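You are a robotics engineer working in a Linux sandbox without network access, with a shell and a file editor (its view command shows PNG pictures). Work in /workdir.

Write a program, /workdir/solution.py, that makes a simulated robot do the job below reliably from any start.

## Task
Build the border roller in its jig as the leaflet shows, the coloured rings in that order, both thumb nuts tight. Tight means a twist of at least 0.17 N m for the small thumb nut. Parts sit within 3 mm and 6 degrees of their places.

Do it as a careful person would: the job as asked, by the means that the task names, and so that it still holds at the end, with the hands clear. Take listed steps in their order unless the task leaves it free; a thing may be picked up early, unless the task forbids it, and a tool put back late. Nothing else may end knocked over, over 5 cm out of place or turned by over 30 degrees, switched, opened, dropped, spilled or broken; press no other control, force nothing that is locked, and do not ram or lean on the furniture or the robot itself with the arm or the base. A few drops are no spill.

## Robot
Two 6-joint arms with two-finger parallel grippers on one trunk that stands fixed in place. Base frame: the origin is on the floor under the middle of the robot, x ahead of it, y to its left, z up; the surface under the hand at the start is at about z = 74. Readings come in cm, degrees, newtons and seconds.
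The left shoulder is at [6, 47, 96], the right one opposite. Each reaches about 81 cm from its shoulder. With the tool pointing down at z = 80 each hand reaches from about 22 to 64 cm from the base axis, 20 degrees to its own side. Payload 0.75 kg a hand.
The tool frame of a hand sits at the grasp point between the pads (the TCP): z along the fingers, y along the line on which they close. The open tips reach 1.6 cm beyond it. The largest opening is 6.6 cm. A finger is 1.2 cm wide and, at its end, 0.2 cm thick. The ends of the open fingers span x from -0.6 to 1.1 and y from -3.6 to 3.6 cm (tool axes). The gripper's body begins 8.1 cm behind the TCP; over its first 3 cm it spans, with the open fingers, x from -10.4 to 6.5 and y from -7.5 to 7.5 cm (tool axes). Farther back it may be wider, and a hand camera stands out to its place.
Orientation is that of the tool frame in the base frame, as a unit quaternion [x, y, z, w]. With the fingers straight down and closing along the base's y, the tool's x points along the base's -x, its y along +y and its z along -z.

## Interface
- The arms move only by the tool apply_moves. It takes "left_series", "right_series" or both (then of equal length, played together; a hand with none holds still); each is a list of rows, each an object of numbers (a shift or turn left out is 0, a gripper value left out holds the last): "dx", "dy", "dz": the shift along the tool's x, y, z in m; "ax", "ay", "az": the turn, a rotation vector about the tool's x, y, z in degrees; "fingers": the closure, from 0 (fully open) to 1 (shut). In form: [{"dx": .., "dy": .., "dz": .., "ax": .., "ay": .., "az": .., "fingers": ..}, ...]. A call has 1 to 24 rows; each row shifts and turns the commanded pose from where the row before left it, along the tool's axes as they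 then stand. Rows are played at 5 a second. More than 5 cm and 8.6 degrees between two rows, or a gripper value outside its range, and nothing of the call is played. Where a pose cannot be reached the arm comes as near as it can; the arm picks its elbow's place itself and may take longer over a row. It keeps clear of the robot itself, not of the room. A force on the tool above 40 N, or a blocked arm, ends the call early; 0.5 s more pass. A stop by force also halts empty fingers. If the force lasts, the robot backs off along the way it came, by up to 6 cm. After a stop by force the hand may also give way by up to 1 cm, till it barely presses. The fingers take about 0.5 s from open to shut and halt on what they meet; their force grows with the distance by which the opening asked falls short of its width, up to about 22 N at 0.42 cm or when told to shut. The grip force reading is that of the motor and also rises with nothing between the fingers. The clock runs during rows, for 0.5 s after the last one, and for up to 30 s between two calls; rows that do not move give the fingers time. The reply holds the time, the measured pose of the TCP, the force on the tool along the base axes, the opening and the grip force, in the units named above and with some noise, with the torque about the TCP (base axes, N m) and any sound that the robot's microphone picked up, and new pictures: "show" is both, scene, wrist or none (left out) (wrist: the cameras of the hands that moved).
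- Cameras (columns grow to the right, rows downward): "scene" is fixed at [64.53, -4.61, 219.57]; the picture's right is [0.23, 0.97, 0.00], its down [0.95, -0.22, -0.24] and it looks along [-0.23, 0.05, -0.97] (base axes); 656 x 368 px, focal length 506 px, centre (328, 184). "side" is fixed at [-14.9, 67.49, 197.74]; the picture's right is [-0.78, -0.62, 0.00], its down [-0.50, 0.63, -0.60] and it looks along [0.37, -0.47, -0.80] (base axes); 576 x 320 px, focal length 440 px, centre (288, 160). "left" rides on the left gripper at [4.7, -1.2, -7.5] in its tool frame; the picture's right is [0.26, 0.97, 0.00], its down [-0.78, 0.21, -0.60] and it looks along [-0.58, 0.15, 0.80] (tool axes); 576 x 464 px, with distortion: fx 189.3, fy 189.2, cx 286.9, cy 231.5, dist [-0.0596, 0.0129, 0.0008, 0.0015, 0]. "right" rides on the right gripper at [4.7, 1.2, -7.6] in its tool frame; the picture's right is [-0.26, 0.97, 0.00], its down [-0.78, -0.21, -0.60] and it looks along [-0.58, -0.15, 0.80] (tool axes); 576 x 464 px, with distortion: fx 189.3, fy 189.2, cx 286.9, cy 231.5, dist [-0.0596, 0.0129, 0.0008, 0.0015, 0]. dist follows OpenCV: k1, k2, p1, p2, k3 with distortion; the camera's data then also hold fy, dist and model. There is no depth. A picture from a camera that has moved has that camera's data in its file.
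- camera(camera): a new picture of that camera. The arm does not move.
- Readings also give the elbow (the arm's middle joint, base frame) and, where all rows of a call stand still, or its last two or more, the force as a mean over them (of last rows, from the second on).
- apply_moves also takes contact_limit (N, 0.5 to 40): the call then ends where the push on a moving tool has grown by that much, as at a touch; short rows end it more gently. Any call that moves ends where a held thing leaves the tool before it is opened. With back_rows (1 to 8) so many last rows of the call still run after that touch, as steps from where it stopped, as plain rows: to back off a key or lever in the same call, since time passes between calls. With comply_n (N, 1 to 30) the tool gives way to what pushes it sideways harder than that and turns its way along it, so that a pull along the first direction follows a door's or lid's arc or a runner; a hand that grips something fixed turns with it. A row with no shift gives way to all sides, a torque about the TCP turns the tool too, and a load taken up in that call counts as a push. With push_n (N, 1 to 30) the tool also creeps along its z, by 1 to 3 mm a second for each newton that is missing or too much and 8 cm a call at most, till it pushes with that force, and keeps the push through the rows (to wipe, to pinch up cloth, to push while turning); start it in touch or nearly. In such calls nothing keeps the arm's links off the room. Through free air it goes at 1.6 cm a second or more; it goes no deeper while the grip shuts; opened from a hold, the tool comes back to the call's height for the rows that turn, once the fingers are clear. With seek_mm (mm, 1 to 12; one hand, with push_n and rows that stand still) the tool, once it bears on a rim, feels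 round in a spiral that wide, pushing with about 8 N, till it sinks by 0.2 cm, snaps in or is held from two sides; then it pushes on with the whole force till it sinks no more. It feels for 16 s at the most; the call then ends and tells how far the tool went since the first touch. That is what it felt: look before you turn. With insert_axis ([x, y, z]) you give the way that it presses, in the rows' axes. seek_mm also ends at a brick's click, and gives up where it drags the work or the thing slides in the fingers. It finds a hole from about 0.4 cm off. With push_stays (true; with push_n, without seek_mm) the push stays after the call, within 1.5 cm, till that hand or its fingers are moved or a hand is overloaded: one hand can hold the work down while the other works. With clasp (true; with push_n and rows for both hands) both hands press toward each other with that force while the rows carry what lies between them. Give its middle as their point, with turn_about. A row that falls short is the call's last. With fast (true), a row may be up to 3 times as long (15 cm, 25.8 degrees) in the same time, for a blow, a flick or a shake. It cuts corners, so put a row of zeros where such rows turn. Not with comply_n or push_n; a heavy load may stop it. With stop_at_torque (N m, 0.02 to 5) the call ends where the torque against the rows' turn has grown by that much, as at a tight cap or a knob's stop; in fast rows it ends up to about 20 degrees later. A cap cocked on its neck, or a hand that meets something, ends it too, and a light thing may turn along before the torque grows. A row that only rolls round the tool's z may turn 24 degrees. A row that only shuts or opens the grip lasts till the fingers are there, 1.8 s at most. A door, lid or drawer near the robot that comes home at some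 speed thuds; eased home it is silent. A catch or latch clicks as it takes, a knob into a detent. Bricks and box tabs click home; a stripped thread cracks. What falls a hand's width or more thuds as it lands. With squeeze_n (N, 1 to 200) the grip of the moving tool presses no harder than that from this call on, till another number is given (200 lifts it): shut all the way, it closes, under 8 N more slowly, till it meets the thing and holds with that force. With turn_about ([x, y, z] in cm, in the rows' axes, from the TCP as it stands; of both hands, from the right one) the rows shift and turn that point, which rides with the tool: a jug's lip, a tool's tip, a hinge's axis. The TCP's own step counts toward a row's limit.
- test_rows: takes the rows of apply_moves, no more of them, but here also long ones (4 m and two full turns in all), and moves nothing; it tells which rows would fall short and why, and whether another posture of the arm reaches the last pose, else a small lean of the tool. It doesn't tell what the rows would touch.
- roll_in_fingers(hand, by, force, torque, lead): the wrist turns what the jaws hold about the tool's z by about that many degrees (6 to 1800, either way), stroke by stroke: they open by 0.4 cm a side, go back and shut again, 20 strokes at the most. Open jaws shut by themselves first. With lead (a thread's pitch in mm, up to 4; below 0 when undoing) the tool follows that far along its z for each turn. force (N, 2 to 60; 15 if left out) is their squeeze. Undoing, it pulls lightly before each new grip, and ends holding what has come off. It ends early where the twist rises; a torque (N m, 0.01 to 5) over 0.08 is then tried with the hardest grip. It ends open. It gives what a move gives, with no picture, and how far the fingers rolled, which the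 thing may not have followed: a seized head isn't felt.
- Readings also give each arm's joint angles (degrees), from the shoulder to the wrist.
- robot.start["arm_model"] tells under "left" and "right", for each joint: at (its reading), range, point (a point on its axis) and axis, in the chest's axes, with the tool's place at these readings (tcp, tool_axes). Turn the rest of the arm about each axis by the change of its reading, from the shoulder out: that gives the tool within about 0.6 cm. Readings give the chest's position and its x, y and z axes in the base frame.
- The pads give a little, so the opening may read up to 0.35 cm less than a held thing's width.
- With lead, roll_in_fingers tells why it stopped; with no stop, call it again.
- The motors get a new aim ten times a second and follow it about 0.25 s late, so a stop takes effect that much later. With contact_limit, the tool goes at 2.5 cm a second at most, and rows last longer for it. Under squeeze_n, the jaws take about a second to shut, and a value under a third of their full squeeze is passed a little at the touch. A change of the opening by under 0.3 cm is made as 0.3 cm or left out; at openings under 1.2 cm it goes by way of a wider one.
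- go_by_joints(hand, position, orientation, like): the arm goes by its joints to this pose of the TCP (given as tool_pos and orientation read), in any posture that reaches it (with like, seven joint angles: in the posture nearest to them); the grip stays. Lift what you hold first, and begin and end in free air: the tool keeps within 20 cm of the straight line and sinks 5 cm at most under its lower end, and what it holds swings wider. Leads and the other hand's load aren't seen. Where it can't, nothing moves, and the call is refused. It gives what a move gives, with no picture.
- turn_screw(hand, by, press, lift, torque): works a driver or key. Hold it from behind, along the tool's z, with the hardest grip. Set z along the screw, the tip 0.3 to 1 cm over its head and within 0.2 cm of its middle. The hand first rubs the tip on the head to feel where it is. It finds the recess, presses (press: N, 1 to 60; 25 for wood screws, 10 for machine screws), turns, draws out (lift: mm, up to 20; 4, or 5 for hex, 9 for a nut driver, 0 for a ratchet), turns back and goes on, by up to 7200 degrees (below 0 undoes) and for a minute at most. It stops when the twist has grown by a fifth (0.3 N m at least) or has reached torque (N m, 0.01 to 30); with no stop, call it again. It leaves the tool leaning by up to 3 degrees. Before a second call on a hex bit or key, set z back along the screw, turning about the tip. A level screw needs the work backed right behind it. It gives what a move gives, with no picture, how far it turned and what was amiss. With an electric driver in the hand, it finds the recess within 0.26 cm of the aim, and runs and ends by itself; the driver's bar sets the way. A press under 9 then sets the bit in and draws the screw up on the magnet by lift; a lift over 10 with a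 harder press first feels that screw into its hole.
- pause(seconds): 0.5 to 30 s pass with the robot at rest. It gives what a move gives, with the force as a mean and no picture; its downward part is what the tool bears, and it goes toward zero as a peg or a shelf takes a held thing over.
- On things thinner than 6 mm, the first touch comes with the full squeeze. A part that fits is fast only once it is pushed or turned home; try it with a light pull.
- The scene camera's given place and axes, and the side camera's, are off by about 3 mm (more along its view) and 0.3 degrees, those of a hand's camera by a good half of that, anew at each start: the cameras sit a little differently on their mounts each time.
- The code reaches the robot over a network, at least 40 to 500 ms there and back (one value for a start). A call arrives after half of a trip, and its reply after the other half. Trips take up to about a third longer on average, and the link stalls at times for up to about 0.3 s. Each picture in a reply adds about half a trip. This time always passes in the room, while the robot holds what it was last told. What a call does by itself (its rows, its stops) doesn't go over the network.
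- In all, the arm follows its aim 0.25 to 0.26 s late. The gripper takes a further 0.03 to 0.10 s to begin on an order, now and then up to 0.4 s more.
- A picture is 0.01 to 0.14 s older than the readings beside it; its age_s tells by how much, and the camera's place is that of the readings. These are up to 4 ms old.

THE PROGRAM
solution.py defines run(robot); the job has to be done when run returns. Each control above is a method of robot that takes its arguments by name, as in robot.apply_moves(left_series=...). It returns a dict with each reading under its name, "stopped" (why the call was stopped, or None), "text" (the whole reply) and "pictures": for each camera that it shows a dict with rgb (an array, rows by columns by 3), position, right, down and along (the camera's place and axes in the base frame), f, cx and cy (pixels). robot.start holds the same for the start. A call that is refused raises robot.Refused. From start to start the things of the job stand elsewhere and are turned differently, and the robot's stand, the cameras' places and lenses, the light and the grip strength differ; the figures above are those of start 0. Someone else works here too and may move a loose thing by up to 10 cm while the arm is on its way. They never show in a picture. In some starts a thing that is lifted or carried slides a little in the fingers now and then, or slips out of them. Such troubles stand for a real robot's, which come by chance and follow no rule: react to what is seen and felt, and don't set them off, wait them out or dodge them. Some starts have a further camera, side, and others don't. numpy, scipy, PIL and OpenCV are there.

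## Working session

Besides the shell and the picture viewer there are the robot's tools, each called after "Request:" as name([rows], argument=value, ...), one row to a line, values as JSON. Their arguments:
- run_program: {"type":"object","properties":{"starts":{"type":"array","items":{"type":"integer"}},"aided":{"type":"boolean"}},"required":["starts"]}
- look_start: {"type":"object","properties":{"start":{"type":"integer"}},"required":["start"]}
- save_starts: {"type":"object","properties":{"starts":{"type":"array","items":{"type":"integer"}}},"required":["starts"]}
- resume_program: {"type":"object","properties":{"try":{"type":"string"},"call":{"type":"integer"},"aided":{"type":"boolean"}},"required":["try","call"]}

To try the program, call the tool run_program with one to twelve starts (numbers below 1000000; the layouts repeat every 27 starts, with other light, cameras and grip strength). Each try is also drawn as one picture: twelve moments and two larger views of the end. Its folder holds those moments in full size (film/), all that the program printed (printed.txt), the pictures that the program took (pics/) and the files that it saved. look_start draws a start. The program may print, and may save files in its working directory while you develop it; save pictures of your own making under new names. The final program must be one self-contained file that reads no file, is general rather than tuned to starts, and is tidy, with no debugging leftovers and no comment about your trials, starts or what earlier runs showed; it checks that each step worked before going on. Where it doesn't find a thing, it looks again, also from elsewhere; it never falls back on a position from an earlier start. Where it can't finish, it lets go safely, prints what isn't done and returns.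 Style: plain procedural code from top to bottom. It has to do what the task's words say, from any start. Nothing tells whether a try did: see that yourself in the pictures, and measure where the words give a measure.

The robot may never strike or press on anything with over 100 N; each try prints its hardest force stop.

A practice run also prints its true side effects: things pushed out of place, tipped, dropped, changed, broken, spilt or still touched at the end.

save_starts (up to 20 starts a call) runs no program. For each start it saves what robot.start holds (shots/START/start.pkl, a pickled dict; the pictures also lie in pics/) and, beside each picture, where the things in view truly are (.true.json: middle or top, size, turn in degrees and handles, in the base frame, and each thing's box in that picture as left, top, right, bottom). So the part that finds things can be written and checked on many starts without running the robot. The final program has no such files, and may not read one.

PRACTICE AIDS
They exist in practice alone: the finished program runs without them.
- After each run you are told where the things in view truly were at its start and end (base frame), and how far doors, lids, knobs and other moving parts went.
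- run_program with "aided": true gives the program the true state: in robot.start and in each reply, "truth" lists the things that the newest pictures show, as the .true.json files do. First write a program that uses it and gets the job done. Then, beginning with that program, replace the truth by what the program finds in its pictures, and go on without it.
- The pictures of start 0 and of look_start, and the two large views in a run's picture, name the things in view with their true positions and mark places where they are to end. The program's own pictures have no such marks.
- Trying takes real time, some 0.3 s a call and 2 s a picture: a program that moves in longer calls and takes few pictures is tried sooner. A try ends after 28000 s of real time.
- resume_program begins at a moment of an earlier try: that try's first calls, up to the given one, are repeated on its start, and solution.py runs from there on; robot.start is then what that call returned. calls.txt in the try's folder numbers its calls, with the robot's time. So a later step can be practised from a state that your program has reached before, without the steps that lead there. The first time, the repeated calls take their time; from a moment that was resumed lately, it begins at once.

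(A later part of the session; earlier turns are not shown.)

```bash
cd /workdir && cat src/d_arm.py src/e_move.py src/f_survey.py
```

```text
# ---------------------------------------------------------------- the arms' errors

# Joint offsets (6), bending of shoulder, elbow and wrist (3), shift and turn of the arm's stand (6) and of its camera (6).
ERROR_SPREAD = np.array([2.5] * 6 + [0.3] * 3 + [1.0, 1.0, 0.6, 0.4, 0.4, 0.6] + [0.15] * 3 + [0.25] * 3)
FINGER = np.array([(x, y, z) for x, z, thick in [(-0.3, 1.75, 0.4), (1.0, 1.75, 0.4), (3.2, -5.2, 2.5), (3.2, -8, 2.5), (-1.3, -8, 2.5), (-1.3, -5.8, 2.5)]
                   for y in (-0.1, thick)])


def levers(hand, q):
    """How far elbow, wrist and tool stand out from the shoulder."""
    elbow, wrist, T = links(hand, q)
    out = unit((wrist - shoulder(hand)) * [1, 1, 0])
    return (np.array([elbow, wrist, T[:3, 3]]) - shoulder(hand)) @ out


def bending(hand, q, errors):
    elbow, wrist, tool = levers(hand, q)
    return errors[:6] + np.array([0, errors[6] * (wrist - 45), errors[7] * (wrist - elbow - 25), 0, errors[8] * (tool - wrist), 0]) / 10


def stand(hand, errors):
    R = rot(errors[12:15], 1)
    return pose(R, shoulder(hand) + errors[9:12] - R @ shoulder(hand))


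def tool_pose(hand, q=None, errors=None):
    """Where the tool truly is at the joint readings q."""
    q = S[hand]['q'] if q is None else q
    errors = S[hand]['errors'] if errors is None else errors
    return stand(hand, errors) @ fk(hand, q + bending(hand, q, errors))


def joints_for(hand, T):
    """Joint readings at which the tool truly has a pose, or None out of reach."""
    errors = S[hand]['errors']
    true = ik(hand, inv(stand(hand, errors)) @ T)
    if true is None:
        return None
    q = true - bending(hand, true - errors[:6], errors)
    q = true - bending(hand, q, errors)
    return q if np.all(q > JOINT_LOW) and np.all(q < JOINT_HIGH) else None


def eye_pose(view, errors):
    return tool_pose(view['hand'], view['q'], errors) @ nudged(view['mount'], errors[15:])


def hand_view(hand, reply):
    picture, q = reply['pictures'][hand], read_joints(hand, reply)
    view = make_view(picture, None)
    view.update(hand=hand, q=q, mount=inv(fk(hand, q)) @ camera_pose(picture), width=reply[hand + '_width'])
    view['T'] = eye_pose(view, S[hand]['errors'])
    back = inv(view['T']) @ tool_pose(hand, q)
    view['fingers'] = [ConvexHull(apply(back, (FINGER + [0, view['width'] / 2, 0]) * [1, s, 1])).equations for s in (1, -1)]
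    return view


def rim_misfits(view, reach):
    """Offsets of the board's outline, found from afar as the step from wood to something else."""
    corners = BOARD_HALF * [[1, 1], [-1, 1], [-1, -1], [1, -1], [1, 1]]
    flat = np.concatenate([np.linspace(a, b, int(np.linalg.norm(b - a)))[1:-1] for a, b in zip(corners, corners[1:])])
    outward = np.c_[np.sign(flat) * (np.abs(flat) >= BOARD_HALF), np.zeros(len(flat))]
    points = apply(S['board'], np.c_[flat, np.zeros(len(flat))])
    seen = sample(view, points[None])[1][0] & (np.linalg.norm(points - view['T'][:3, 3], axis=1) < 60)
    if seen.sum() < 4:
        return np.zeros((0, 6)), np.zeros(0), np.zeros(0)
    points, outward = points[seen], outward[seen] @ S['board'][:3, :3].T
    uv = project(view, points)
    normals = unit(project(view, points + 0.01 * np.cross(EZ, outward)) - uv)[:, ::-1] * [1, -1]
    normals *= np.sign(((project(view, points + 0.01 * outward) - uv) * normals).sum(1))[:, None]
    offsets = np.arange(-reach - 5, reach + 6)
    at = (uv[:, None] + offsets[None, :, None] * normals[:, None]).astype(np.float32)
    colour = np.log(cv2.remap(view['img'], at[..., 0], at[..., 1], cv2.INTER_LINEAR) + 3) - wood_colour(view)
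    wood = likeness(colour, (-1.2, 0.5, 0, 0, 0.12))
    other = (1 - wood) * (colour[..., 1] > -1.3)
    step = np.stack([wood[:, k - 5:k].mean(1) * other[:, k + 1:k + 6].mean(1) for k in range(5, len(offsets) - 5)], 1)
    return slopes(view, points, uv, normals, S['board'][:3, 3]), offsets[5 + np.argmax(step, 1)], step.max(1) ** 2


def calibrate(hand, views, things, reaches):
    """Fits the arm's errors, and the poses of things (shapes, pose, spread), to its camera's pictures."""
    count = len(ERROR_SPREAD)
    poses = [T for _, T, _ in things]
    spread = np.concatenate([ERROR_SPREAD] + [s for _, _, s in things] + [[0.05] * 3 + [0.12] * 3] * len(views))
    slack = np.zeros((len(views), 6))
    match = 0.0
    for reach in reaches:
        errors, rows = S[hand]['errors'], []
        for k, view in enumerate(views):
            eye = eye_pose(view, errors)
            view['T'] = nudged(eye, slack[k])
            lever = np.stack([between(eye, eye_pose(view, errors + 0.01 * e)) / 0.01 for e in np.eye(count)], 1)
            others = [(shapes, T) for (shapes, _, _), T in zip(things, poses)] + [(HANDLE, S['frame'])]
            seen = [(None, S['board'], rim_misfits(view, reach))] if not things else [
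                (i, T, edge_misfits(view, things[i][0], T, others, reach)) for i, T in enumerate(poses)
                if np.linalg.norm(T[:3, 3] - eye[:3, 3]) < 45 or things[i][0] is BOARD]
            for i, T, (J, offset, weight) in seen:
                by_eye = -np.c_[J[:, :3], J[:, 3:] + np.radians(np.cross(T[:3, 3] - eye[:3, 3], J[:, :3]))]
                row = np.zeros((len(J), len(spread)))
                row[:, :count] = by_eye @ lever
                row[:, count + 6 * (len(things) + k):][:, :6] = by_eye
                if i is not None:
                    row[:, count + 6 * i:][:, :6] = J
                rows.append((row, offset, weight))
        J, offset, weight = map(np.concatenate, zip(*rows))
        gone = np.concatenate([errors] + [between(first, T) for (_, first, _), T in zip(things, poses)] + list(slack))
        step = robust_step(J, offset, weight / max(1, reach / 3) ** 2, gone, spread, reach)
        S[hand]['errors'] = errors + step[:count]
        poses = [nudged(T, s) for T, s in zip(poses, step[count:].reshape(-1, 6))]
        slack += step[count:].reshape(-1, 6)[len(things):]
        match = (weight * (np.abs(offset - J @ step) < 0.4 * reach)).sum() / (weight.sum() + 10)
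    for k, view in enumerate(views):
        view['T'] = nudged(eye_pose(view, S[hand]['errors']), slack[k])
    return poses, match

# ---------------------------------------------------------------- moving

FULL_OPENING = 6.59


class Trouble(Exception):
    """A step did not go as planned."""


def lag(hand, q, way):
    """How far the joints come to rest off their aims, by sag and friction, after moving each way."""
    load = levers(hand, q) @ [1.05, 1.16, 0.34] / 30
    sag = np.array([0, 0.5 + 0.22 * load, 0.4, 0, 0.12, 0])
    play = np.array([0.06, 0.27 * load, 0.33, 0.15, 0.18, 0.15])
    return sag - way * play + S[hand]['learnt'][0] + way * S[hand]['learnt'][1]


def note(reply):
    for hand in SIDE:
        if hand + '_joint angles' in reply:
            S[hand].update(q=read_joints(hand, reply), width=reply[hand + '_width'])
    return reply


def send(hand, aims, openings=(), show=False, **options):
    """Plays joint aims, one to a row, with the openings of the fingers that go with the first rows."""
    arm, rows = S[hand], []
    for k, aim in enumerate(aims):
        start = arm['aim']
        step = inv(fk(hand, start)) @ fk(hand, aim)
        parts = int(max(np.linalg.norm(step[:3, 3]) / 4.5, np.linalg.norm(rotvec(step[:3, :3])) / 8)) + 1
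        for part in range(1, parts + 1):
            last, arm['aim'] = arm['aim'], start + (aim - start) * part / parts
            step = inv(fk(hand, last)) @ fk(hand, arm['aim'])
            rows.append(dict(zip(('dx', 'dy', 'dz', 'ax', 'ay', 'az'), np.r_[step[:3, 3] / 100, rotvec(step[:3, :3])].round(8).tolist())))
        if k < len(openings) and openings[k] is not None:
            rows[-1]['fingers'] = float(np.clip(1 - openings[k] / FULL_OPENING, 0, 1))
    while rows:
        batch, rows = rows[:24], rows[24:]
        pictures = {'show': 'wrist'} if show and not rows else {}
        reply = note(S['robot'].apply_moves(**{hand + '_series': batch}, **pictures, **options))
        if reply['stopped']:
            arm.update(aim=arm['q'] - lag(hand, arm['q'], 0), way=np.zeros(6), unsure=True)
            if not options:
                raise Trouble('the %s arm was stopped: %s' % (hand, reply['stopped']))
            break
    return reply


def aims_for(hand, path):
    """Aims that take the joints through the readings of a path, with their sag and friction allowed for."""
    arm = S[hand]
    aim, at, way, aims = arm['aim'], arm['q'], arm['way'], []
    for k, q in enumerate(path):
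        ahead = path[min(k + 2, len(path) - 1)]
        going = np.where(np.abs(ahead - at) > [0.04, 0.05, 0.05, 0.15, 0.15, 0.15], np.sign(ahead - at), 0)
        turned = np.where(going != 0, going, way)
        if k == 0 and np.any(turned[:3] != way[:3]):
            aims.append(np.where(turned != way, aim + 0.8 * (at - lag(hand, at, turned) - aim), aim))
        aim, at, way = np.where(going != 0, q - lag(hand, q, turned), aim), np.where(going != 0, q, at), turned
        aims.append(aim)
    arm['way'] = way
    return aims


def follow(hand, path, opening=None, show=False):
    """Takes the joints along a path and learns from where they came to rest."""
    arm = S[hand]
    before, aims = arm['q'], aims_for(hand, path)
    reply = send(hand, aims + aims[-1:] * (2 if show else 0), [opening], show)
    if not arm['touching']:
        miss = np.clip(arm['q'] - arm['aim'] - lag(hand, arm['q'], arm['way']), -1, 1) * (np.abs(arm['q'] - before) > 0.25)
        arm['learnt'] += np.array([0.2 * miss, 0.12 * miss * arm['way']])
    return hand_view(hand, reply) if show else None


def eased(count):
    """Shares of a way, row by row, that start and end gently."""
    t = np.arange(1, count + 1) / count
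    return 0.35 * t + 0.65 * t * t * (3 - 2 * t)


def line(hand, A, B, pace):
    """Joint readings along the straight line between two tool poses, or None where it leaves the reach."""
    step = between(A, B)
    count = int(max(np.linalg.norm(step[:3]) / pace, np.linalg.norm(step[3:]) / 5)) + 1
    path = [joints_for(hand, nudged(A, step * share)) for share in eased(count)]
    return None if any(q is None for q in path) else path


def arc(hand, a, b):
    """Joint readings along the even swing of all joints from a to b."""
    length = np.linalg.norm(fk(hand, a)[:3, 3] - fk(hand, b)[:3, 3])
    return [a + (b - a) * share for share in eased(int(max(length / 2.8, np.abs(b - a).max() / 6)) + 1)]


def glide(hand, T, pace=1.2, opening=None, show=False):
    path = line(hand, tool_pose(hand), T, pace)
    if path is None:
        raise Trouble('a pose is beyond the reach of the %s arm' % hand)
    return follow(hand, path, opening, show)


def trim(hand, shift, share=1.0):
    """Shifts the tool by a little with the three big joints, whose steps are the finest."""
    q, p = S[hand]['q'], tool_pose(hand)[:3, 3]
    J = np.stack([(tool_pose(hand, q + 0.01 * e)[:3, 3] - p) / 0.01 for e in np.eye(6)[:3]], 1)
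    return q + share * np.r_[np.linalg.solve(J.T @ J + 0.003 * np.eye(3), J.T @ shift), 0, 0, 0]


def settle(hand, T, within, tries=4):
    """Corrects the tool's pose by the readings till it is within a distance of T."""
    for _ in range(tries):
        miss = between(tool_pose(hand), T)
        if np.linalg.norm(miss[3:]) > 1.2:
            glide(hand, T)
        elif np.linalg.norm(miss[:3]) > within:
            follow(hand, [trim(hand, miss[:3], 0.8)])
        else:
            break


def look(hand):
    return hand_view(hand, send(hand, [S[hand]['aim']], show=True))


def set_fingers(hand, opening):
    send(hand, [S[hand]['aim']] * 2, [opening])
    return S[hand]['width']


def take_aim(hand):
    """Makes the arm's commanded pose known again, in free air."""
    arm = S[hand]
    aim = arm['q'] - lag(hand, arm['q'], 0)
    T = fk(hand, aim)
    note(S['robot'].go_by_joints(hand=hand, position=T[:3, 3].tolist(), orientation=Rotation.from_matrix(T[:3, :3]).as_quat().tolist(),
                                 like=np.insert(aim, 2, 0).tolist()))
    arm.update(aim=aim, way=np.zeros(6), unsure=False)


# ---------------------------------------------------------------- keeping clear

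def corners(x, y, z):
    return np.array([(a, b, c) for a in x for b in y for c in z], float)


def hand_pieces(opening):
    """The fingers, camera and body of a hand as convex hulls in the tool's axes."""
    finger = np.array([(x, y, z) for x, z, thick in [(-0.1, 1.6, 0.3), (0.8, 1.6, 0.3), (3.1, -5.5, 2.3), (3.1, -8, 2.3), (-1, -8, 2.3), (-1, -5.5, 2.3)]
                       for y in (0, thick)]) + [0, opening / 2, 0]
    return [ConvexHull(p) for p in (finger, finger * [1, -1, 1], corners((3, 6.8), (-3.3, 3.3), (-9, -6.6)),
                                    corners((-10.4, 6.5), (-7.5, 7.5), (-20, -8.1)))]


def load_piece(part, grip):
    """The hull of a held part in the tool's axes."""
    return ConvexHull(apply(grip, outline(KINDS[part['kind']]['shapes'], np.zeros(3), 1.5)[0]))


def obstacles(but=None):
    """Points on everything that stands on the board, and on the leaflet and the tub behind it."""
    wall = [(20.5 + 0.27 * z * (y > -36), y, z) for y in np.arange(-60, 45, 2.0) for z in np.arange(2, 30 if y > -36 else 13, 2.0)]
    return np.concatenate([apply(T, outline(shapes, np.array([-30.0, 0, 0]), 0.6)[0]) for shapes, T in bodies(but)] + [apply(S['board'], wall)])


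def clearance(pieces, T, points):
    """About how far the pieces of a hand at the pose T keep from some points."""
    local = apply(inv(T), points[np.linalg.norm(points - T[:3, 3], axis=1) < 22])
    if not len(local):
        return 9.0
    return min((local @ p.equations[:, :3].T + p.equations[:, 3]).max(1).min() for p in pieces)


def height_over_board(pieces, T):
    """How far the lowest corner of some pieces keeps above the board or the table."""
    points = apply(inv(S['board']) @ T, np.concatenate([p.points for p in pieces]))
    return (points[:, 2] + BOARD_THICK * (np.abs(points[:, :2]) > BOARD_HALF + 0.1).any(1)).min()


def travel(hand, T, opening=None, show=False):
    """Goes to a pose in free air by the lowest way that keeps clear of everything."""
    arm = S[hand]
    pieces = hand_pieces(max(arm['width'], opening or 0)) + ([load_piece(arm['part'], arm['grip'])] if arm['part'] else [])
    points, here = obstacles(), tool_pose(hand)

    def room(pose_):
        return min(clearance(pieces, pose_, points), height_over_board(pieces, pose_) + 0.5)
    best = (-9, None)
    for level in S['board'][2, 3] + np.array([0, 8, 11, 14, 18, 21, 24, 27]):
        for back in (0, 5):
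            tops = [shifted(P, max(level - P[2, 3], 0) * EZ + back * (level > P[2, 3]) * unit((shoulder(hand) - P[:3, 3]) * [1, 1, 0])) for P in (here, T)]
            up, down = line(hand, here, tops[0], 2.2), line(hand, tops[1], T, 2.0)
            over = joints_for(hand, tops[1])
            if up is None or down is None or over is None:
                continue
            across = arc(hand, up[-1], over)
            ends = [min(room(P), 2.0) for P in (here, T)]
            spare = min([room(tool_pose(hand, q)) - 2.0 for q in across[1:-1]]
                        + [room(tool_pose(hand, q)) - end + 0.3 for path, end in zip((up, down), ends) for q in path])
            if spare > best[0]:
                best = (spare, up[:-1] * (len(up) > 1) + up[-1:] * (len(up) > 1) + across + down * (len(down) > 1))
            break
        if best[0] >= 0:
            break
    if best[0] < -1.2:
        raise Trouble('no clear way for the %s arm' % hand)
    return follow(hand, best[1], opening, show)

# ---------------------------------------------------------------- the first look round

def park(hand):
    """Takes a hand to its own side, where it hides nothing and is not in the other's way."""
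    T = pose(leaning(-15 * SIDE[hand], 10), (33, 52 * SIDE[hand], 101))
    if 'frame' in S:
        travel(hand, T)
    else:
        follow(hand, arc(hand, S[hand]['q'], joints_for(hand, T)))


def scene_view():
    picture = S['robot'].camera(camera='scene')['pictures']['scene']
    return make_view(picture, camera_pose(picture))


def lookout(hand, x, y, heading, lean):
    """A pose high over a place of the board, leaning as much more as the reach needs."""
    side = SIDE[hand]
    for more in range(0, 45, 5):
        T = S['board'] @ pose(leaning(heading * side, lean + more), (x, y * side, 21.5))
        q = joints_for(hand, T)
        if q is not None and q[2] > 40:
            return T
    return None


def look_round(hand, places):
    poses = [lookout(hand, *place) for place in places]
    return [travel(hand, T, FULL_OPENING, show=True) for T in poses if T is not None]


def learn_arm(hand):
    """Pictures of the board from several postures, with the arm's errors fitted to the board's outline in them."""
    views = look_round(hand, [(-12, 30, -15, 0), (-1, 28, -40, 25), (-2, 21, -80, 10), (-13, 14, -10, 0), (-4, 10, -15, 25), (-9, 3, -65, 15), (0, 6, -50, 30)])
    for _ in range(2):
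        if calibrate(hand, views, [], (30, 20, 10, 5, 3))[1] > 0.7:
            park(hand)
            return views
        views += look_round(hand, [(-8, 34, 10, 10), (-14, 22, -45, 5), (-6, 16, -100, 15)])
        S[hand]['errors'] = np.zeros(len(ERROR_SPREAD))
    raise Trouble('the %s hand does not make out the board' % hand)


def list_parts(views):
    """Adds the parts that are not known yet, the surest first, and tells whether all are known now."""
    for kind, info in KINDS.items():
        missing = info['count'] - sum(p['kind'] == kind for p in S['parts'])
        for T, merit in find_parts(views, kind, bodies()) if missing else []:
            free = all(np.linalg.norm(p['T'][:2, 3] - T[:2, 3]) > 2 for p in S['parts'] if p['state'] == 'loose')
            if missing and merit > 0.22 and free:
                S['parts'].append({'kind': kind, 'T': T, 'state': 'loose'})
                missing -= 1
    return len(S['parts']) == sum(info['count'] for info in KINDS.values())


def survey(robot):
    S.clear()
    S.update(robot=robot, parts=[])
    for hand in SIDE:
        S[hand] = {'errors': np.zeros(len(ERROR_SPREAD)), 'learnt': np.zeros((2, 6)), 'part': None, 'touching': False}
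    note(robot.start)
    for hand in SIDE:
        take_aim(hand)
        park(hand)
    for _ in range(3):
        S['board'] = find_board(scene_view(), 74.0)
        if S['board'] is not None:
            break
    else:
        raise Trouble('the board is not to be seen')
    S.update(jig=S['board'], frame=S['board'] @ FRAME_IN_JIG @ pose(rot(EX, 1.4), 0.14 * EZ))
    views = {hand: learn_arm(hand) for hand in ('right', 'left')}
    list_parts(views['left'] + views['right'])
    for hand in ('right', 'left'):
        things = [(BOARD, S['board'], [1e-3] * 6), (JIG, S['board'], [1e-3] * 6), (FRAME, S['frame'], [0.1, 0.1, 0.1, 1, 1, 1])]
        things += [(KINDS[p['kind']]['shapes'], p['T'], [0.2, 0.2, 0.03, 0.2, 0.2, 3]) for p in S['parts']]
        poses = calibrate(hand, views[hand], things, (3, 2))[0]
        S['frame'] = poses[2]
        for part, T in zip(S['parts'], poses[3:]):
            part['T'] = T
    return views
```

```bash
cd /workdir && cat src/g_handle.py src/h_fit.py
```

```text
# ---------------------------------------------------------------- choosing how to take a part

TIP_HEIGHT = {'core': 4.0, 'nut': 0.45, 'green ring': 0.3, 'side plate': 0.1}


def grasp(kind, heading, lean):
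    """The tool's pose in a part's axes, with the pads on its middle and the tips just above its foot."""
    R = leaning(heading, lean)
    pad = np.array([0.35 + 0.3 * min(lean / 25, 1), 0, 1.6])
    lowest = (R @ ([0.8, 0, 1.6] - pad))[2]
    return pose(R, (TIP_HEIGHT.get(kind, 0.15) - lowest) * EZ - R @ pad)


def heading_of(T):
    return np.degrees(np.arctan2(-T[0, 1], T[1, 1]))


def azimuth(hand, place):
    return np.degrees(np.arctan2(place[1] - shoulder(hand)[1], place[0] - shoulder(hand)[0]))


def wide(kind):
    return min(KINDS[kind]['width'] + 1.6, FULL_OPENING)


def ease(hand, T):
    """From 1 for an easy posture down to 0 at a joint's limit, the full stretch or a straight wrist."""
    q = joints_for(hand, T)
    if q is None:
        return -1.0
    return min((q[2] - 26) / 14, (q[4] - 10) / 14, (140 - abs(q[3])) / 70, (165 - abs(q[5])) / 40, *(JOINT_HIGH - q)[[1, 2, 4]] / 12, 1.0) - (abs(q[3]) + abs(q[5])) / 900


def rate(hand, T, rise, pieces, points):
    """How easy and how clear a pose and the way straight up from it are."""
    merit = min(ease(hand, T), ease(hand, shifted(T, rise * EZ)))
    if merit > 0:
        merit = min(merit, min(clearance(pieces, shifted(T, h * EZ), points) for h in np.linspace(0, rise, 3)) / 0.7)
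    return merit if height_over_board(pieces, T) > 0 else -1.0


def grasps(hand, part, leans):
    """The grasps that a hand can use on a part, each with its merit."""
    kind = part['kind']
    headings = {'core': (0, 90, 180, 270), 'side plate': (90, 270)}.get(kind, range(0, 360, 6))
    pieces, points = hand_pieces(wide(kind)), obstacles(part)
    rated = [(rate(hand, part['T'] @ G, 5, pieces, points), G) for lean in leans for G in (grasp(kind, h, lean) for h in headings)]
    return [(merit, G) for merit, G in rated if merit > 0]


def turns(kind, G):
    """The turns about its axis with which a part may go into its place."""
    if KINDS[kind]['period'] and kind != 'core':
        return np.arange(0, 360, KINDS[kind]['period'])
    return np.arange(-90, 91, 10) - heading_of(G)


def best_turn(hand, part, G, seat):
    """Merit and pose of the best way in which a part, held by a grasp, can be let down to its seat."""
    kind = part['kind']
    pieces, points = hand_pieces(KINDS[kind]['width'] + 0.8), obstacles(part)
    low = max(release_height(kind, seat, G) - seat[2, 3], 0.5)
    rise = apply(S['frame'], [0, 0, THREAD_TOP])[2] + 0.8 - seat[2, 3] - low
    options = [seat @ pose(rot(EZ, turn)) for turn in turns(kind, G)]
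    return max(((rate(hand, shifted(T, low * EZ) @ G, rise, pieces, points), T) for T in options), key=lambda o: o[0])


def release_height(kind, seat, G):
    """How low a part can be carried before the hand's body comes too near the top of the axle."""
    return apply(S['frame'], [0, 0, THREAD_TOP])[2] - G[2, 3] - 7.0 / -G[2, 2]


def plan_fitting(parts, seat):
    """The best part, hand and grasp to bring one of some like parts straight to a seat, with its merit."""
    best = (0.0, None, None, None)
    for part in parts:
        for hand in SIDE:
            options = grasps(hand, part, (30, 40) if part['kind'] in ('side plate', 'nut') else (30,))
            for merit, G in sorted(options, key=lambda o: -o[0]):
                if merit > best[0]:
                    merit = min(merit, best_turn(hand, part, G, seat)[0]) - (G[2, 2] > -0.8) * 0.15
                    best = max(best, (merit, part, hand, G), key=lambda b: b[0])
    return best


def free_spot(hand, part, G):
    """A pose on the board, clear of all else, where this hand can put a part and the left one take it well."""
    kind, points = part['kind'], obstacles(part)
    pieces, best = hand_pieces(wide(kind)), (0.0, None)
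    for spot in lattice(S['board'], BOARD_HALF - 4, 2.0).reshape(-1, 3):
        gap = np.linalg.norm(points[:, :2] - spot[:2], axis=1).min() - max(KINDS[kind]['radius'], 3.8 * (kind == 'side plate'))
        bound = min(gap / 2.5, 1.0) - np.linalg.norm(spot - S['frame'][:3, 3]) / 100
        if bound > best[0]:
            bound = min(bound, np.median([rate('left', shifted(grasp(kind, azimuth('left', spot) + d, 30), spot), 5, pieces, points) for d in (-30, 0, 30)]))
        for d in (0, -20, 20, -40, 40):
            if bound > best[0]:
                T = pose(rot(EZ, azimuth(hand, spot) + d - heading_of(G)), spot)
                best = max(best, (min(bound, rate(hand, T @ G, 5, pieces, points)), T), key=lambda b: b[0])
    if best[1] is None:
        raise Trouble('no free spot for the ' + kind)
    return best[1]


# ---------------------------------------------------------------- taking and putting down

def like_before(T, before, period):
    """The pose T turned about its own axis, as far as that changes nothing, to be nearest to an earlier one."""
    x = T[:3, :3].T @ before[:3, 0]
    turn = np.degrees(np.arctan2(x[1], x[0]))
    return T @ pose(rot(EZ, turn - wrap(turn, period) if period else turn))


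def see_again(part, view, reach):
    """Measures a loose part anew where it was last seen and tells whether it is there."""
    info = KINDS[part['kind']]
    T, match = fit_loose([view], part['kind'], part['T'][:2, 3], bodies(part), reach)
    if match > 0.3:
        part['T'] = like_before(T, part['T'], info['period'])
    return match > 0.3


def see_held(hand, view, others=()):
    """Measures how the part sits in the fingers."""
    arm, tool = S[hand], tool_pose(hand, view['q'])
    kind = arm['part']['kind']
    shapes, T = KINDS[kind]['shapes'], tool @ arm['grip']
    T, match = fit([view], shapes, T, (0.15, 0.15, 0.15, 2, 2, 2), others, (4, 3, 2, 2))
    change = between(arm['grip'], inv(tool) @ T)
    steady = np.linalg.norm(change[:3]) < 0.1 and np.linalg.norm(change[3:]) < 2
    arm['grip'] = nudged(arm['grip'], change * (0.4 if steady else 1.0))
    arm['part']['T'] = tool @ arm['grip']
    return match


def use(hand):
    """Sends the other hand out of the way before this one works."""
    other = 'left' if hand == 'right' else 'right'
    if abs(tool_pose(other)[1, 3]) < 45:
        park(other)


def take(hand, part, G):
    """Grips a part and lifts it a little."""
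    kind, arm = part['kind'], S[hand]
    use(hand)
    view = travel(hand, shifted(part['T'] @ G, (5.5 if kind == 'core' else 4.5) * EZ), wide(kind), show=True)
    if not see_again(part, view, 0.8):
        raise Trouble('the %s is not where it was' % kind)
    hover = KINDS[kind]['height'] + 0.9
    if not see_again(part, glide(hand, shifted(part['T'] @ G, hover * EZ), show=True), 0.4):
        raise Trouble('the %s is not where it was' % kind)
    goal = part['T'] @ G
    settle(hand, shifted(goal, hover * EZ), 0.25, 2)
    glide(hand, shifted(goal, 0.25 * EZ), 0.5)
    settle(hand, goal, 0.1)
    grip = inv(tool_pose(hand)) @ part['T']
    width = set_fingers(hand, 0)
    if not -0.5 < width - KINDS[kind]['width'] < 0.3:
        raise Trouble('the fingers missed the ' + kind)
    grip[1, 3] = 0
    arm.update(part=part, grip=grip)
    part['state'] = 'held'
    view = glide(hand, shifted(tool_pose(hand), 3 * EZ), show=True)
    print('took', kind, hand, width, 'match', see_held(hand, view), between(inv(G), arm['grip']))


def put_down(hand, T):
    """Sets the held part down on the board, lets go and looks where it lies."""
    arm = S[hand]
    part = arm['part']
    see_held(hand, travel(hand, shifted(T, 2.5 * EZ) @ inv(arm['grip']), show=True))
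    goal = T @ inv(arm['grip'])
    glide(hand, shifted(goal, 0.3 * EZ), 0.6)
    settle(hand, goal, 0.12, 2)
    set_fingers(hand, wide(part['kind']))
    part.update(state='loose', T=tool_pose(hand) @ arm['grip'])
    arm['part'] = None
    if not see_again(part, glide(hand, shifted(tool_pose(hand), 5 * EZ), show=True), 0.6):
        raise Trouble('the %s is not where it was put' % part['kind'])


def fetch(kind, seat):
    """Gets a part of a kind into a hand that can bring it to a seat, by way of a free spot if need be."""
    parts = [p for p in S['parts'] if p['kind'] == kind and p['state'] == 'loose']
    merit, part, hand, G = plan_fitting(parts, seat)
    print('plan', kind, merit, hand)
    if merit < 0.45:
        options = [(m - 0.4 * (1 + (p['T'] @ g)[2, 2]), p, h, g) for p in parts for h in SIDE for m, g in grasps(h, p, (0, 15, 30, 42))]
        if not options:
            raise Trouble('the %s is out of reach' % kind)
        _, part, hand, G = max(options, key=lambda o: o[0])
        spot = free_spot(hand, part, G)
        take(hand, part, G)
        put_down(hand, spot)
        merit, part, hand, G = plan_fitting([part], seat)
        print('plan', kind, merit, hand)
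        if part is None:
            raise Trouble('no hand can bring the %s to its place' % kind)
    take(hand, part, G)
    return hand

# ---------------------------------------------------------------- measuring the work in the jig

PIVOT = pose(p=(0, -5.5, 1.0))
CORE_FOOT = BASE + KINDS['bush']['height']


def fitted(kind=None):
    return [p for p in S['parts'] if p['state'] == 'fitted' and kind in (None, p['kind'])]


def move_frame(T):
    S['frame'] = squared(T)
    for part in fitted():
        part['T'] = T @ part['seat']


def move_core(seat):
    """Puts the core, with the rings on it, at a pose in the frame."""
    change = seat @ inv(fitted('core')[0]['seat'])
    for part in fitted():
        if KINDS[part['kind']]['period'] == 90:
            part['seat'] = squared(change @ part['seat'])
    move_frame(S['frame'])


def fit_work(view, others, reaches):
    """Fits the jig, the frame in it and the core on the frame, each within its play, and tells how well they match."""
    cores = fitted('core')
    resting_tilt = 0.0 if cores else 1.2
    spread = np.array([0.25, 0.25, 0.1, 0.08, 0.08, 0.3] + [0.04, 0.08, 0.015, 0.15 if cores else 0.6, 0.15, 1.5] + [0.012, 0.012, 0.005, 0.1, 0.1, 20] * len(cores))
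    for reach in reaches:
        chain = [([(JIG, S['jig'])], S['jig']), ([(FRAME, S['frame'])], S['frame'] @ PIVOT)]
        chain += [([(KINDS[p['kind']]['shapes'], p['T']) for p in fitted() if KINDS[p['kind']]['period'] == 90], core['T']) for core in cores]
        guesses = [S['board'], S['jig'] @ FRAME_IN_JIG @ PIVOT @ pose(rot(EX, resting_tilt))]
        guesses += [like_before(S['frame'] @ pose(p=CORE_FOOT * EZ), core['T'], 0) for core in cores]
        rows = []
        for k, (things, _) in enumerate(chain):
            for shapes, T in things:
                J, offset, weight = edge_misfits(view, shapes, T, bodies() + others, reach)
                blocks = [np.c_[J[:, :3], J[:, 3:] + np.radians(np.cross((T - at)[:3, 3], J[:, :3]))] * (i <= k) for i, (_, at) in enumerate(chain)]
                rows.append((np.hstack(blocks), offset, weight * (0.3 if shapes[0]['half'][0] > 2.5 else 1)))
        J, offset, weight = map(np.concatenate, zip(*rows))
        step = robust_step(J, offset, weight, np.concatenate([between(guess, at) for guess, (_, at) in zip(guesses, chain)]), spread, reach)
        moves = [nudged(at, s) @ inv(at) for (_, at), s in zip(chain, step.reshape(-1, 6))]
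        for core in cores:
            move_core(inv(S['frame']) @ moves[2] @ core['T'])
        S['jig'] = moves[0] @ S['jig']
        move_frame(moves[0] @ moves[1] @ S['frame'])
    return (weight * np.exp(-0.5 * ((offset - J @ step) / 0.6) ** 2)).sum() / (len(weight) + 8)


def see_work(hand, view):
    """Measures the frame, the core on it and the held part in one picture."""
    arm = S[hand]
    held = [(KINDS[arm['part']['kind']]['shapes'], tool_pose(hand, view['q']) @ arm['grip'])] if arm['part'] else []
    for core in fitted('core'):
        turns_ = [core['seat'] @ pose(rot(EZ, turn)) for turn in range(-12, 13, 3)]
        move_core(max(turns_, key=lambda T: best_shift([view], KINDS['core']['shapes'], S['frame'] @ T, shifts(0.2, 0.1), bodies() + held)[1]))
    match = fit_work(view, held, (6, 4, 3, 2, 2))
    held_match = see_held(hand, view, bodies()) if held else 0
    DEV['m'] = (match, held_match)
    return match
```

```bash
cd /workdir && cat src/i_stack.py src/x_run.py src/z_dev.py dev.py ov.py oh.py tr.py
```

```text
# ---------------------------------------------------------------- putting parts on the axle

ORDER = ['bush', 'core', 'black ring', 'red ring', 'yellow ring', 'green ring', 'yellow ring', 'red ring', 'black ring', 'end disc', 'bush']
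CORE_LENGTH = 8.5


def next_seat(kind):
    """Where the next part belongs, in the frame's axes."""
    stack = fitted()
    if kind == 'side plate':
        return pose(p=(0, STUD[1] / 2, SHOULDER))
    level = BASE + sum(KINDS[p['kind']]['height'] for p in stack)
    if KINDS[kind]['period'] and kind != 'core':
        return fitted('core')[0]['seat'] @ pose(p=(level - CORE_FOOT) * EZ)
    return pose(p=level * EZ)


def catch_level(kind):
    """The height in the frame of the edge that a part must pass with little play."""
    if kind == 'side plate':
        return THREAD_TOP
    return SHOULDER if kind in ('bush', 'core') else CORE_FOOT + CORE_LENGTH


def held_pose(hand):
    return tool_pose(hand) @ S[hand]['grip']


def align(hand, T, within, degrees, tries=5):
    """Brings the held part to a pose by the readings."""
    for _ in range(tries):
        miss = between(held_pose(hand), T)
        if abs(miss[5]) > degrees or np.linalg.norm(miss[3:5]) > 1.2:
            glide(hand, T @ inv(S[hand]['grip']))
        elif np.linalg.norm(miss[:2]) > within or abs(miss[2]) > 0.1:
            follow(hand, [trim(hand, miss[:3], 0.8)])
        else:
            return True
    return False


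def dip(hand, depth, show=False):
    """Lowers the tool by the shoulder joint alone, which keeps it closest to a straight way."""
    q = S[hand]['q']
    turn = np.degrees(depth / levers(hand, q)[2]) * np.eye(6)[1]
    return follow(hand, [q + turn * share for share in (0.35, 0.7, 1.0)], show=show)


def report(hand, tag, goal):
    m = between(goal, held_pose(hand))
    h = rot(EZ, -heading_of(tool_pose(hand)))
    print('%s n%d f%.2f l%.2f z%.2f t%.1f,%.1f y%.1f' % (tag, DEV['n'], *(h @ m[:3]), *(h @ m[3:])), 'F', DEV['last'].get(hand + '_force')[2], end=' | ')


def target(hand, level):
    """The pose of the held part when it is right over its seat at a height in the frame."""
    kind = S[hand]['part']['kind']
    seat = next_seat(kind)
    seat[2, 3] = level
    return like_before(S['frame'] @ seat, S[hand]['chosen'], KINDS[kind]['period'] * (kind != 'core'))


def carry(hand, level, show=False):
    return glide(hand, target(hand, level) @ inv(S[hand]['grip']), 0.5, show=show)


def level_of(hand):
    """The height of the held part's foot in the jig."""
    return apply(inv(S['jig']), held_pose(hand)[:3, 3])[2]


def peck(hand, edge, aside):
    """Lowers the held part lightly on the edge that it has to pass and tells whether it went by."""
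    arm = S[hand]
    align(hand, nudged(target(hand, edge + 0.2), aside), 0.04, 0.8, 6)
    report(hand, 'hover', target(hand, edge))
    arm['touching'] = True
    dip(hand, level_of(hand) - edge + 0.45)
    report(hand, 'dip', target(hand, edge))
    if 0.1 < edge - level_of(hand) < 0.5:
        dip(hand, 0.4)
        report(hand, 'dip2', target(hand, edge))
    if edge - level_of(hand) > 0.4:
        return True
    dip(hand, level_of(hand) - edge - 0.4)
    arm['touching'] = False
    return False


def steer(hand, poses, pace=0.2):
    """Takes the held part through some poses in one call."""
    tools = [tool_pose(hand)] + [T @ inv(S[hand]['grip']) for T in poses]
    lines = [line(hand, A, B, pace) for A, B in zip(tools, tools[1:])]
    if any(path is None for path in lines):
        raise Trouble('a pose is beyond the reach of the %s arm' % hand)
    follow(hand, sum(lines, []))


def hook(hand, edge, aside, tilt=8, out=0.25, back=0.35, press=0.35):
    """Tips the held part, sets it lightly on the edge, draws its low side against the wall and rights it; tells whether it went by."""
    arm = S[hand]
    goal = nudged(target(hand, edge), aside)
    corners_ = [goal[:3, :3] @ rot(EZ, turn) @ EX for turn in range(45, 360, 90)]
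    low = max(corners_, key=lambda c: c @ S['frame'][:3, 1])

    def tipped(degrees, along, height):
        return nudged(goal, np.r_[along * low + height * EZ, degrees * np.cross(EZ, low)])
    steer(hand, [tipped(tilt, out, 0.6)], 0.6)
    align(hand, tipped(tilt, out, 0.45), 0.1, 1.5, 3)
    report(hand, 'hover', tipped(tilt, out, 0))
    arm['touching'] = True
    steer(hand, [tipped(tilt, out, -press), tipped(tilt, -back, -press)])
    report(hand, 'slid', tipped(tilt, 0, 0))
    steer(hand, [tipped(0, -back, -press - 0.2), tipped(0, 0, -0.75)])
    report(hand, 'level', tipped(0, 0, 0))
    return edge - level_of(hand) > 0.45


def thread_on(hand):
    """Measures and pecks in turn till the held part has passed the edge where it may catch."""
    arm = S[hand]
    kind = arm['part']['kind']
    edge = catch_level(kind)
    see_work(hand, travel(hand, target(hand, THREAD_TOP + 1.0) @ inv(arm['grip']), show=True))
    report(hand, 'over', target(hand, edge))
    if edge < THREAD_TOP:
        align(hand, target(hand, THREAD_TOP + 0.4), 0.08, 1.5, 4)
    sight = edge + (2.6 if edge < SHOULDER else 0.5)
    chance = np.random.default_rng(0)
    for attempt in range(30):
        if True:
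            see_work(hand, carry(hand, sight, show=True))
            report(hand, 'sight', target(hand, edge))
        ahead, left, turn = chance.normal(size=3) * min(attempt / 5, 1) * [0.08, 0.03, 0.8]
        if peck(hand, edge, np.r_[rot(EZ, heading_of(tool_pose(hand))) @ [ahead + 0.05, left, 0], 0, 0, turn]):
            return attempt + 1
    raise Trouble('the %s does not go on' % kind)


def slide_on(hand):
    """Threads the held part on, lets it down as far as the hand can follow and lets go."""
    arm = S[hand]
    part = arm['part']
    kind, seat = part['kind'], next_seat(part['kind'])
    arm['chosen'] = best_turn(hand, part, inv(arm['grip']), S['frame'] @ seat)[1]
    pecks = thread_on(hand)
    low = max(release_height(kind, seat, inv(arm['grip'])) - S['frame'][2, 3], seat[2, 3] + 0.15)
    if low < level_of(hand) - 0.2:
        carry(hand, low)
        report(hand, 'low', target(hand, low))
    at = inv(S['frame']) @ held_pose(hand)
    set_fingers(hand, min(KINDS[kind]['width'] + 1.0, FULL_OPENING))
    arm.update(part=None, touching=False)
    part.update(state='fitted', seat=seat if KINDS[kind]['period'] and kind != 'core' else like_before(seat, at, 0))
    move_frame(S['frame'])
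    view = glide(hand, shifted(tool_pose(hand), (THREAD_TOP + 1.5 - at[2, 3]) * EZ), show=True)
    see_work(hand, view)
    T, score = best_shift([view], KINDS[kind]['shapes'], part['T'], shifts(0.0, 0.1, np.arange(-1, 1, 0.05)), bodies(part))
    print('DONE', kind, 'pecks', pecks, 'seat %.2f %.2f' % (between(part['T'], T)[2], score))
def run(robot):
    restore(robot, '014_start6', 147)
    try:
        hand='left'; arm=S[hand]; part=arm['part']; kind=part['kind']; seat=next_seat(kind); edge=catch_level(kind)
        arm['chosen'] = best_turn(hand, part, inv(arm['grip']), S['frame'] @ seat)[1]
        see_work(hand, travel(hand, target(hand, THREAD_TOP + 1.0) @ inv(arm['grip']), show=True))
        res=[]
        for ahead,left,turn in [(0,0,0),(0,0,0),(.1,0,0),(-.1,0,0),(0,.1,0),(0,-.1,0),(0,0,3),(0,0,-3),(.1,.1,2),(-.1,-.1,-2)]:
            ok=hook(hand,edge,np.r_[rot(EZ, heading_of(tool_pose(hand))) @ [ahead + 0.15, left+0.05, 0], 0, 0, turn]); res.append(ok)
            print('RESULT',ahead,left,turn,ok)
            g=arm['grip']; see_work(hand, carry(hand, THREAD_TOP+0.8, show=True)); arm['touching']=False
            print('  grip change',between(g,arm['grip']),'core yaw',rotvec(fitted('core')[0]['seat'][:3,:3])[2].round(1))
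        print(res)
    finally:
        dump()

# ---- dev
import pickle, time
DEV = {'n': 0, 'log': [], 'truth': None, 'views': []}
class Spy:
    def __init__(self, robot): self.r = robot; self.start = robot.start; self.Refused = robot.Refused
    def __getattr__(self, name):
        f = getattr(self.r, name)
        def call(**kw):
            r = f(**kw); DEV['n'] += 1; DEV['last'] = r
            if r.get('truth'): DEV['truth'] = r['truth']
            DEV['log'].append((DEV['n'], name, kw, {k: v for k, v in r.items() if k != 'pictures'}))
            return r
        return call
def slim(v): return {k: x for k, x in v.items() if k != 'img'}
_hand_view = hand_view
def hand_view(hand, reply):
    v = _hand_view(hand, reply); v['n'] = DEV['n']; DEV['views'].append(dict(slim(v), S=state()))
    return v
def state(): return pickle.loads(pickle.dumps({k: v for k, v in S.items() if k != 'robot'}))
def checkpoint(tag):
    pickle.dump(state(), open('cp_%d.pkl' % DEV['n'], 'wb')); print('CP', tag, DEV['n'])
def restore(robot, folder, n):
    S.clear(); S.update(pickle.load(open('/workdir/runs/%s/cp_%d.pkl' % (folder, n), 'rb'))); S['robot'] = Spy(robot); DEV['n'] = n; S.setdefault('jig', S['board'])
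def dump():
    pickle.dump((state(), [slim(v) for v in DEV['views']], DEV['log']), open('log.pkl', 'wb'))
np.set_printoptions(linewidth=200, suppress=True, precision=2)
import pickle,sys,json,glob,time
for _f in sorted(glob.glob('/workdir/src/[a-k]_*.py')): exec(compile(open(_f).read(),_f,'exec'))
from scipy.optimize import least_squares
np.set_printoptions(linewidth=200,suppress=True,precision=2,legacy='1.25')
def save(n,im): cv2.imwrite('/workdir/v/'+n+'.png',im[:,:,::-1])
def grid(ims,cols):
    H=max(i.shape[0] for i in ims);W=max(i.shape[1] for i in ims)
    ims=[cv2.copyMakeBorder(i,0,H-i.shape[0],0,W-i.shape[1],0) for i in ims]
    while len(ims)%cols: ims.append(ims[0]*0)
    return np.vstack([np.hstack(ims[r:r+cols]) for r in range(0,len(ims),cols)])
def zoom(view,uvs,size=400,centre=None,half=None,label='',gamma=0.75):
    if not isinstance(uvs,list): uvs=[uvs]
    if centre is None or half is None: al=np.concatenate(uvs)
    if centre is None: centre=(al.min(0)+al.max(0))/2
    if half is None: half=max((al.max(0)-al.min(0)).max()/2+10,20)
    sc=size/2/half
    A=np.array([[sc,0,size/2-sc*centre[0]],[0,sc,size/2-sc*centre[1]]])
    im=cv2.warpAffine(view['rgb'],A,(size,size),flags=cv2.INTER_CUBIC)
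    im=(255*(im/255.)**gamma).astype(np.uint8)
    for uv,col in zip(uvs,[(0,255,0),(255,0,255),(0,255,255),(255,255,0),(255,128,0)]*4):
        for u,v in uv@A[:,:2].T+A[:,2]:
            if abs(u)<3000 and abs(v)<3000: cv2.circle(im,(int(round(u)),int(round(v))),1,col,-1)
    cv2.putText(im,str(label),(3,13),0,0.45,(255,255,0),1)
    return im
def load(run,start='*'):
    f=glob.glob('/workdir/runs/%03d_start%s/log.pkl'%(run,start))[0]
    st,views,log=pickle.load(open(f,'rb')); S.clear(); S.update(st)
    for v in views: v['img']=cv2.GaussianBlur(v['rgb'].astype(np.float32),(0,0),0.6)
    return views,log,int(f.split('start')[1].split('/')[0])
def truth(s): return json.load(open(f'/workdir/shots/{s%27}/pics/000_scene.true.json'))['things']
exec(open('dev.py').read())
# ov.py run start size half n... : overlay of see_work fit
DEV={}
V,log,s=load(int(sys.argv[1]),sys.argv[2]); size,half=int(sys.argv[3]),int(sys.argv[4])
ims=[]
for n in sys.argv[5:]:
    plain=n.endswith('p'); n=int(n.rstrip('p'))
    v=[v for v in V if v['n']==n][0]; S.clear(); S.update(pickle.loads(pickle.dumps(v['S']))); hand=v['hand']
    see_work(hand,v); arm=S[hand]
    held=[(KINDS[arm['part']['kind']]['shapes'],arm['part']['T'])] if arm['part'] else []
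    uvs=[edges_of(v,FRAME,S['frame'],bodies()+held)[1]]+[edges_of(v,s_,T,bodies()+held)[1] for s_,T in held]+[np.concatenate([edges_of(v,KINDS[p['kind']]['shapes'],p['T'],bodies()+held)[1] for p in fitted()]+[np.zeros((0,2))])]
    ims.append(zoom(v,[] if plain else uvs,size,np.array([287,175.]),half,n))
save('a',grid(ims,min(len(ims),1600//size)))
exec(open('dev.py').read())
# oh.py run size half n... : overlay of held fit
DEV={}
V,log,s=load(int(sys.argv[1])); size,half=int(sys.argv[2]),int(sys.argv[3])
ims=[]
for n in sys.argv[4:]:
    plain=n.endswith('p'); n=int(n.rstrip('p'))
    v=[v for v in V if v['n']==n][0]; S.clear(); S.update(pickle.loads(pickle.dumps(v['S']))); hand=v['hand']; arm=S[hand]
    sh=KINDS[arm['part']['kind']]['shapes']
    T,m=fit([v],sh,tool_pose(hand,v['q'])@arm['grip'],(0.15,0.15,0.15,2,2,2),bodies(),(4,3,2,2))
    uv=edges_of(v,sh,T,bodies())[1]
    ims.append(zoom(v,[] if plain else [uv],size,(uv.min(0)+uv.max(0))/2,half,n,0.55))
save('a',grid(ims,min(len(ims),1600//size)))
exec(open('dev.py').read())
# tr.py run [n0 n1]: held part and core estimates against truth
DEV={}
V,log,s=load(int(sys.argv[1])); L={n:r for n,_,_,r in log}
n0,n1=(int(sys.argv[2]),int(sys.argv[3])) if len(sys.argv)>2 else (0,1e9)
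res={}
for v in V:
    S.clear(); S.update(pickle.loads(pickle.dumps(v['S']))); hand=v['hand']; arm=S[hand]
    tool=tool_pose(hand,v['q']); loc=apply(inv(S['frame']),tool[:3,3])
    if np.linalg.norm(loc[:2])>4 or not arm['part'] or not n0<=v['n']<=n1: continue
    kind=arm['part']['kind']; info=KINDS[kind]; g=arm['grip']
    see_work(hand,v)
    T,m=fit([v],info['shapes'],tool@g,(0.15,0.15,0.15,2,2,2),bodies(),(4,3,2,2))
    tr=L[v['n']].get('truth') or []
    if isinstance(tr,dict): tr=tr['things']
    h=rot(EZ,-heading_of(tool))
    def err(T,mid,per):
        c=apply(T,mid); t=min(tr,key=lambda t:np.linalg.norm(np.array(t['centre'])-c))
        return np.r_[h@(c-t['centre']),wrap(np.degrees(np.arctan2(T[1,0],T[0,0]))-t['yaw'],per) if per else 0]
    e=err(T,[0,0,4.25 if kind=='core' else info['height']/2],info['period'])
    cs=fitted('core'); c=err(cs[0]['T'],[0,0,4.25],90) if cs else np.zeros(4)
    res.setdefault((len(fitted()),kind,hand),[]).append(np.r_[e,c])
    if len(sys.argv)>2: print(v['n'],kind,e,c,'%.2f %.2f'%(m,DEV['m'][0]))
for k,r in res.items():
    r=np.array(r); print(k,len(r),'held',np.mean(r,0)[:4],'sd',r.std(0)[:4],'| core',np.median(r,0)[4:],'sd',r.std(0)[4:])
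```

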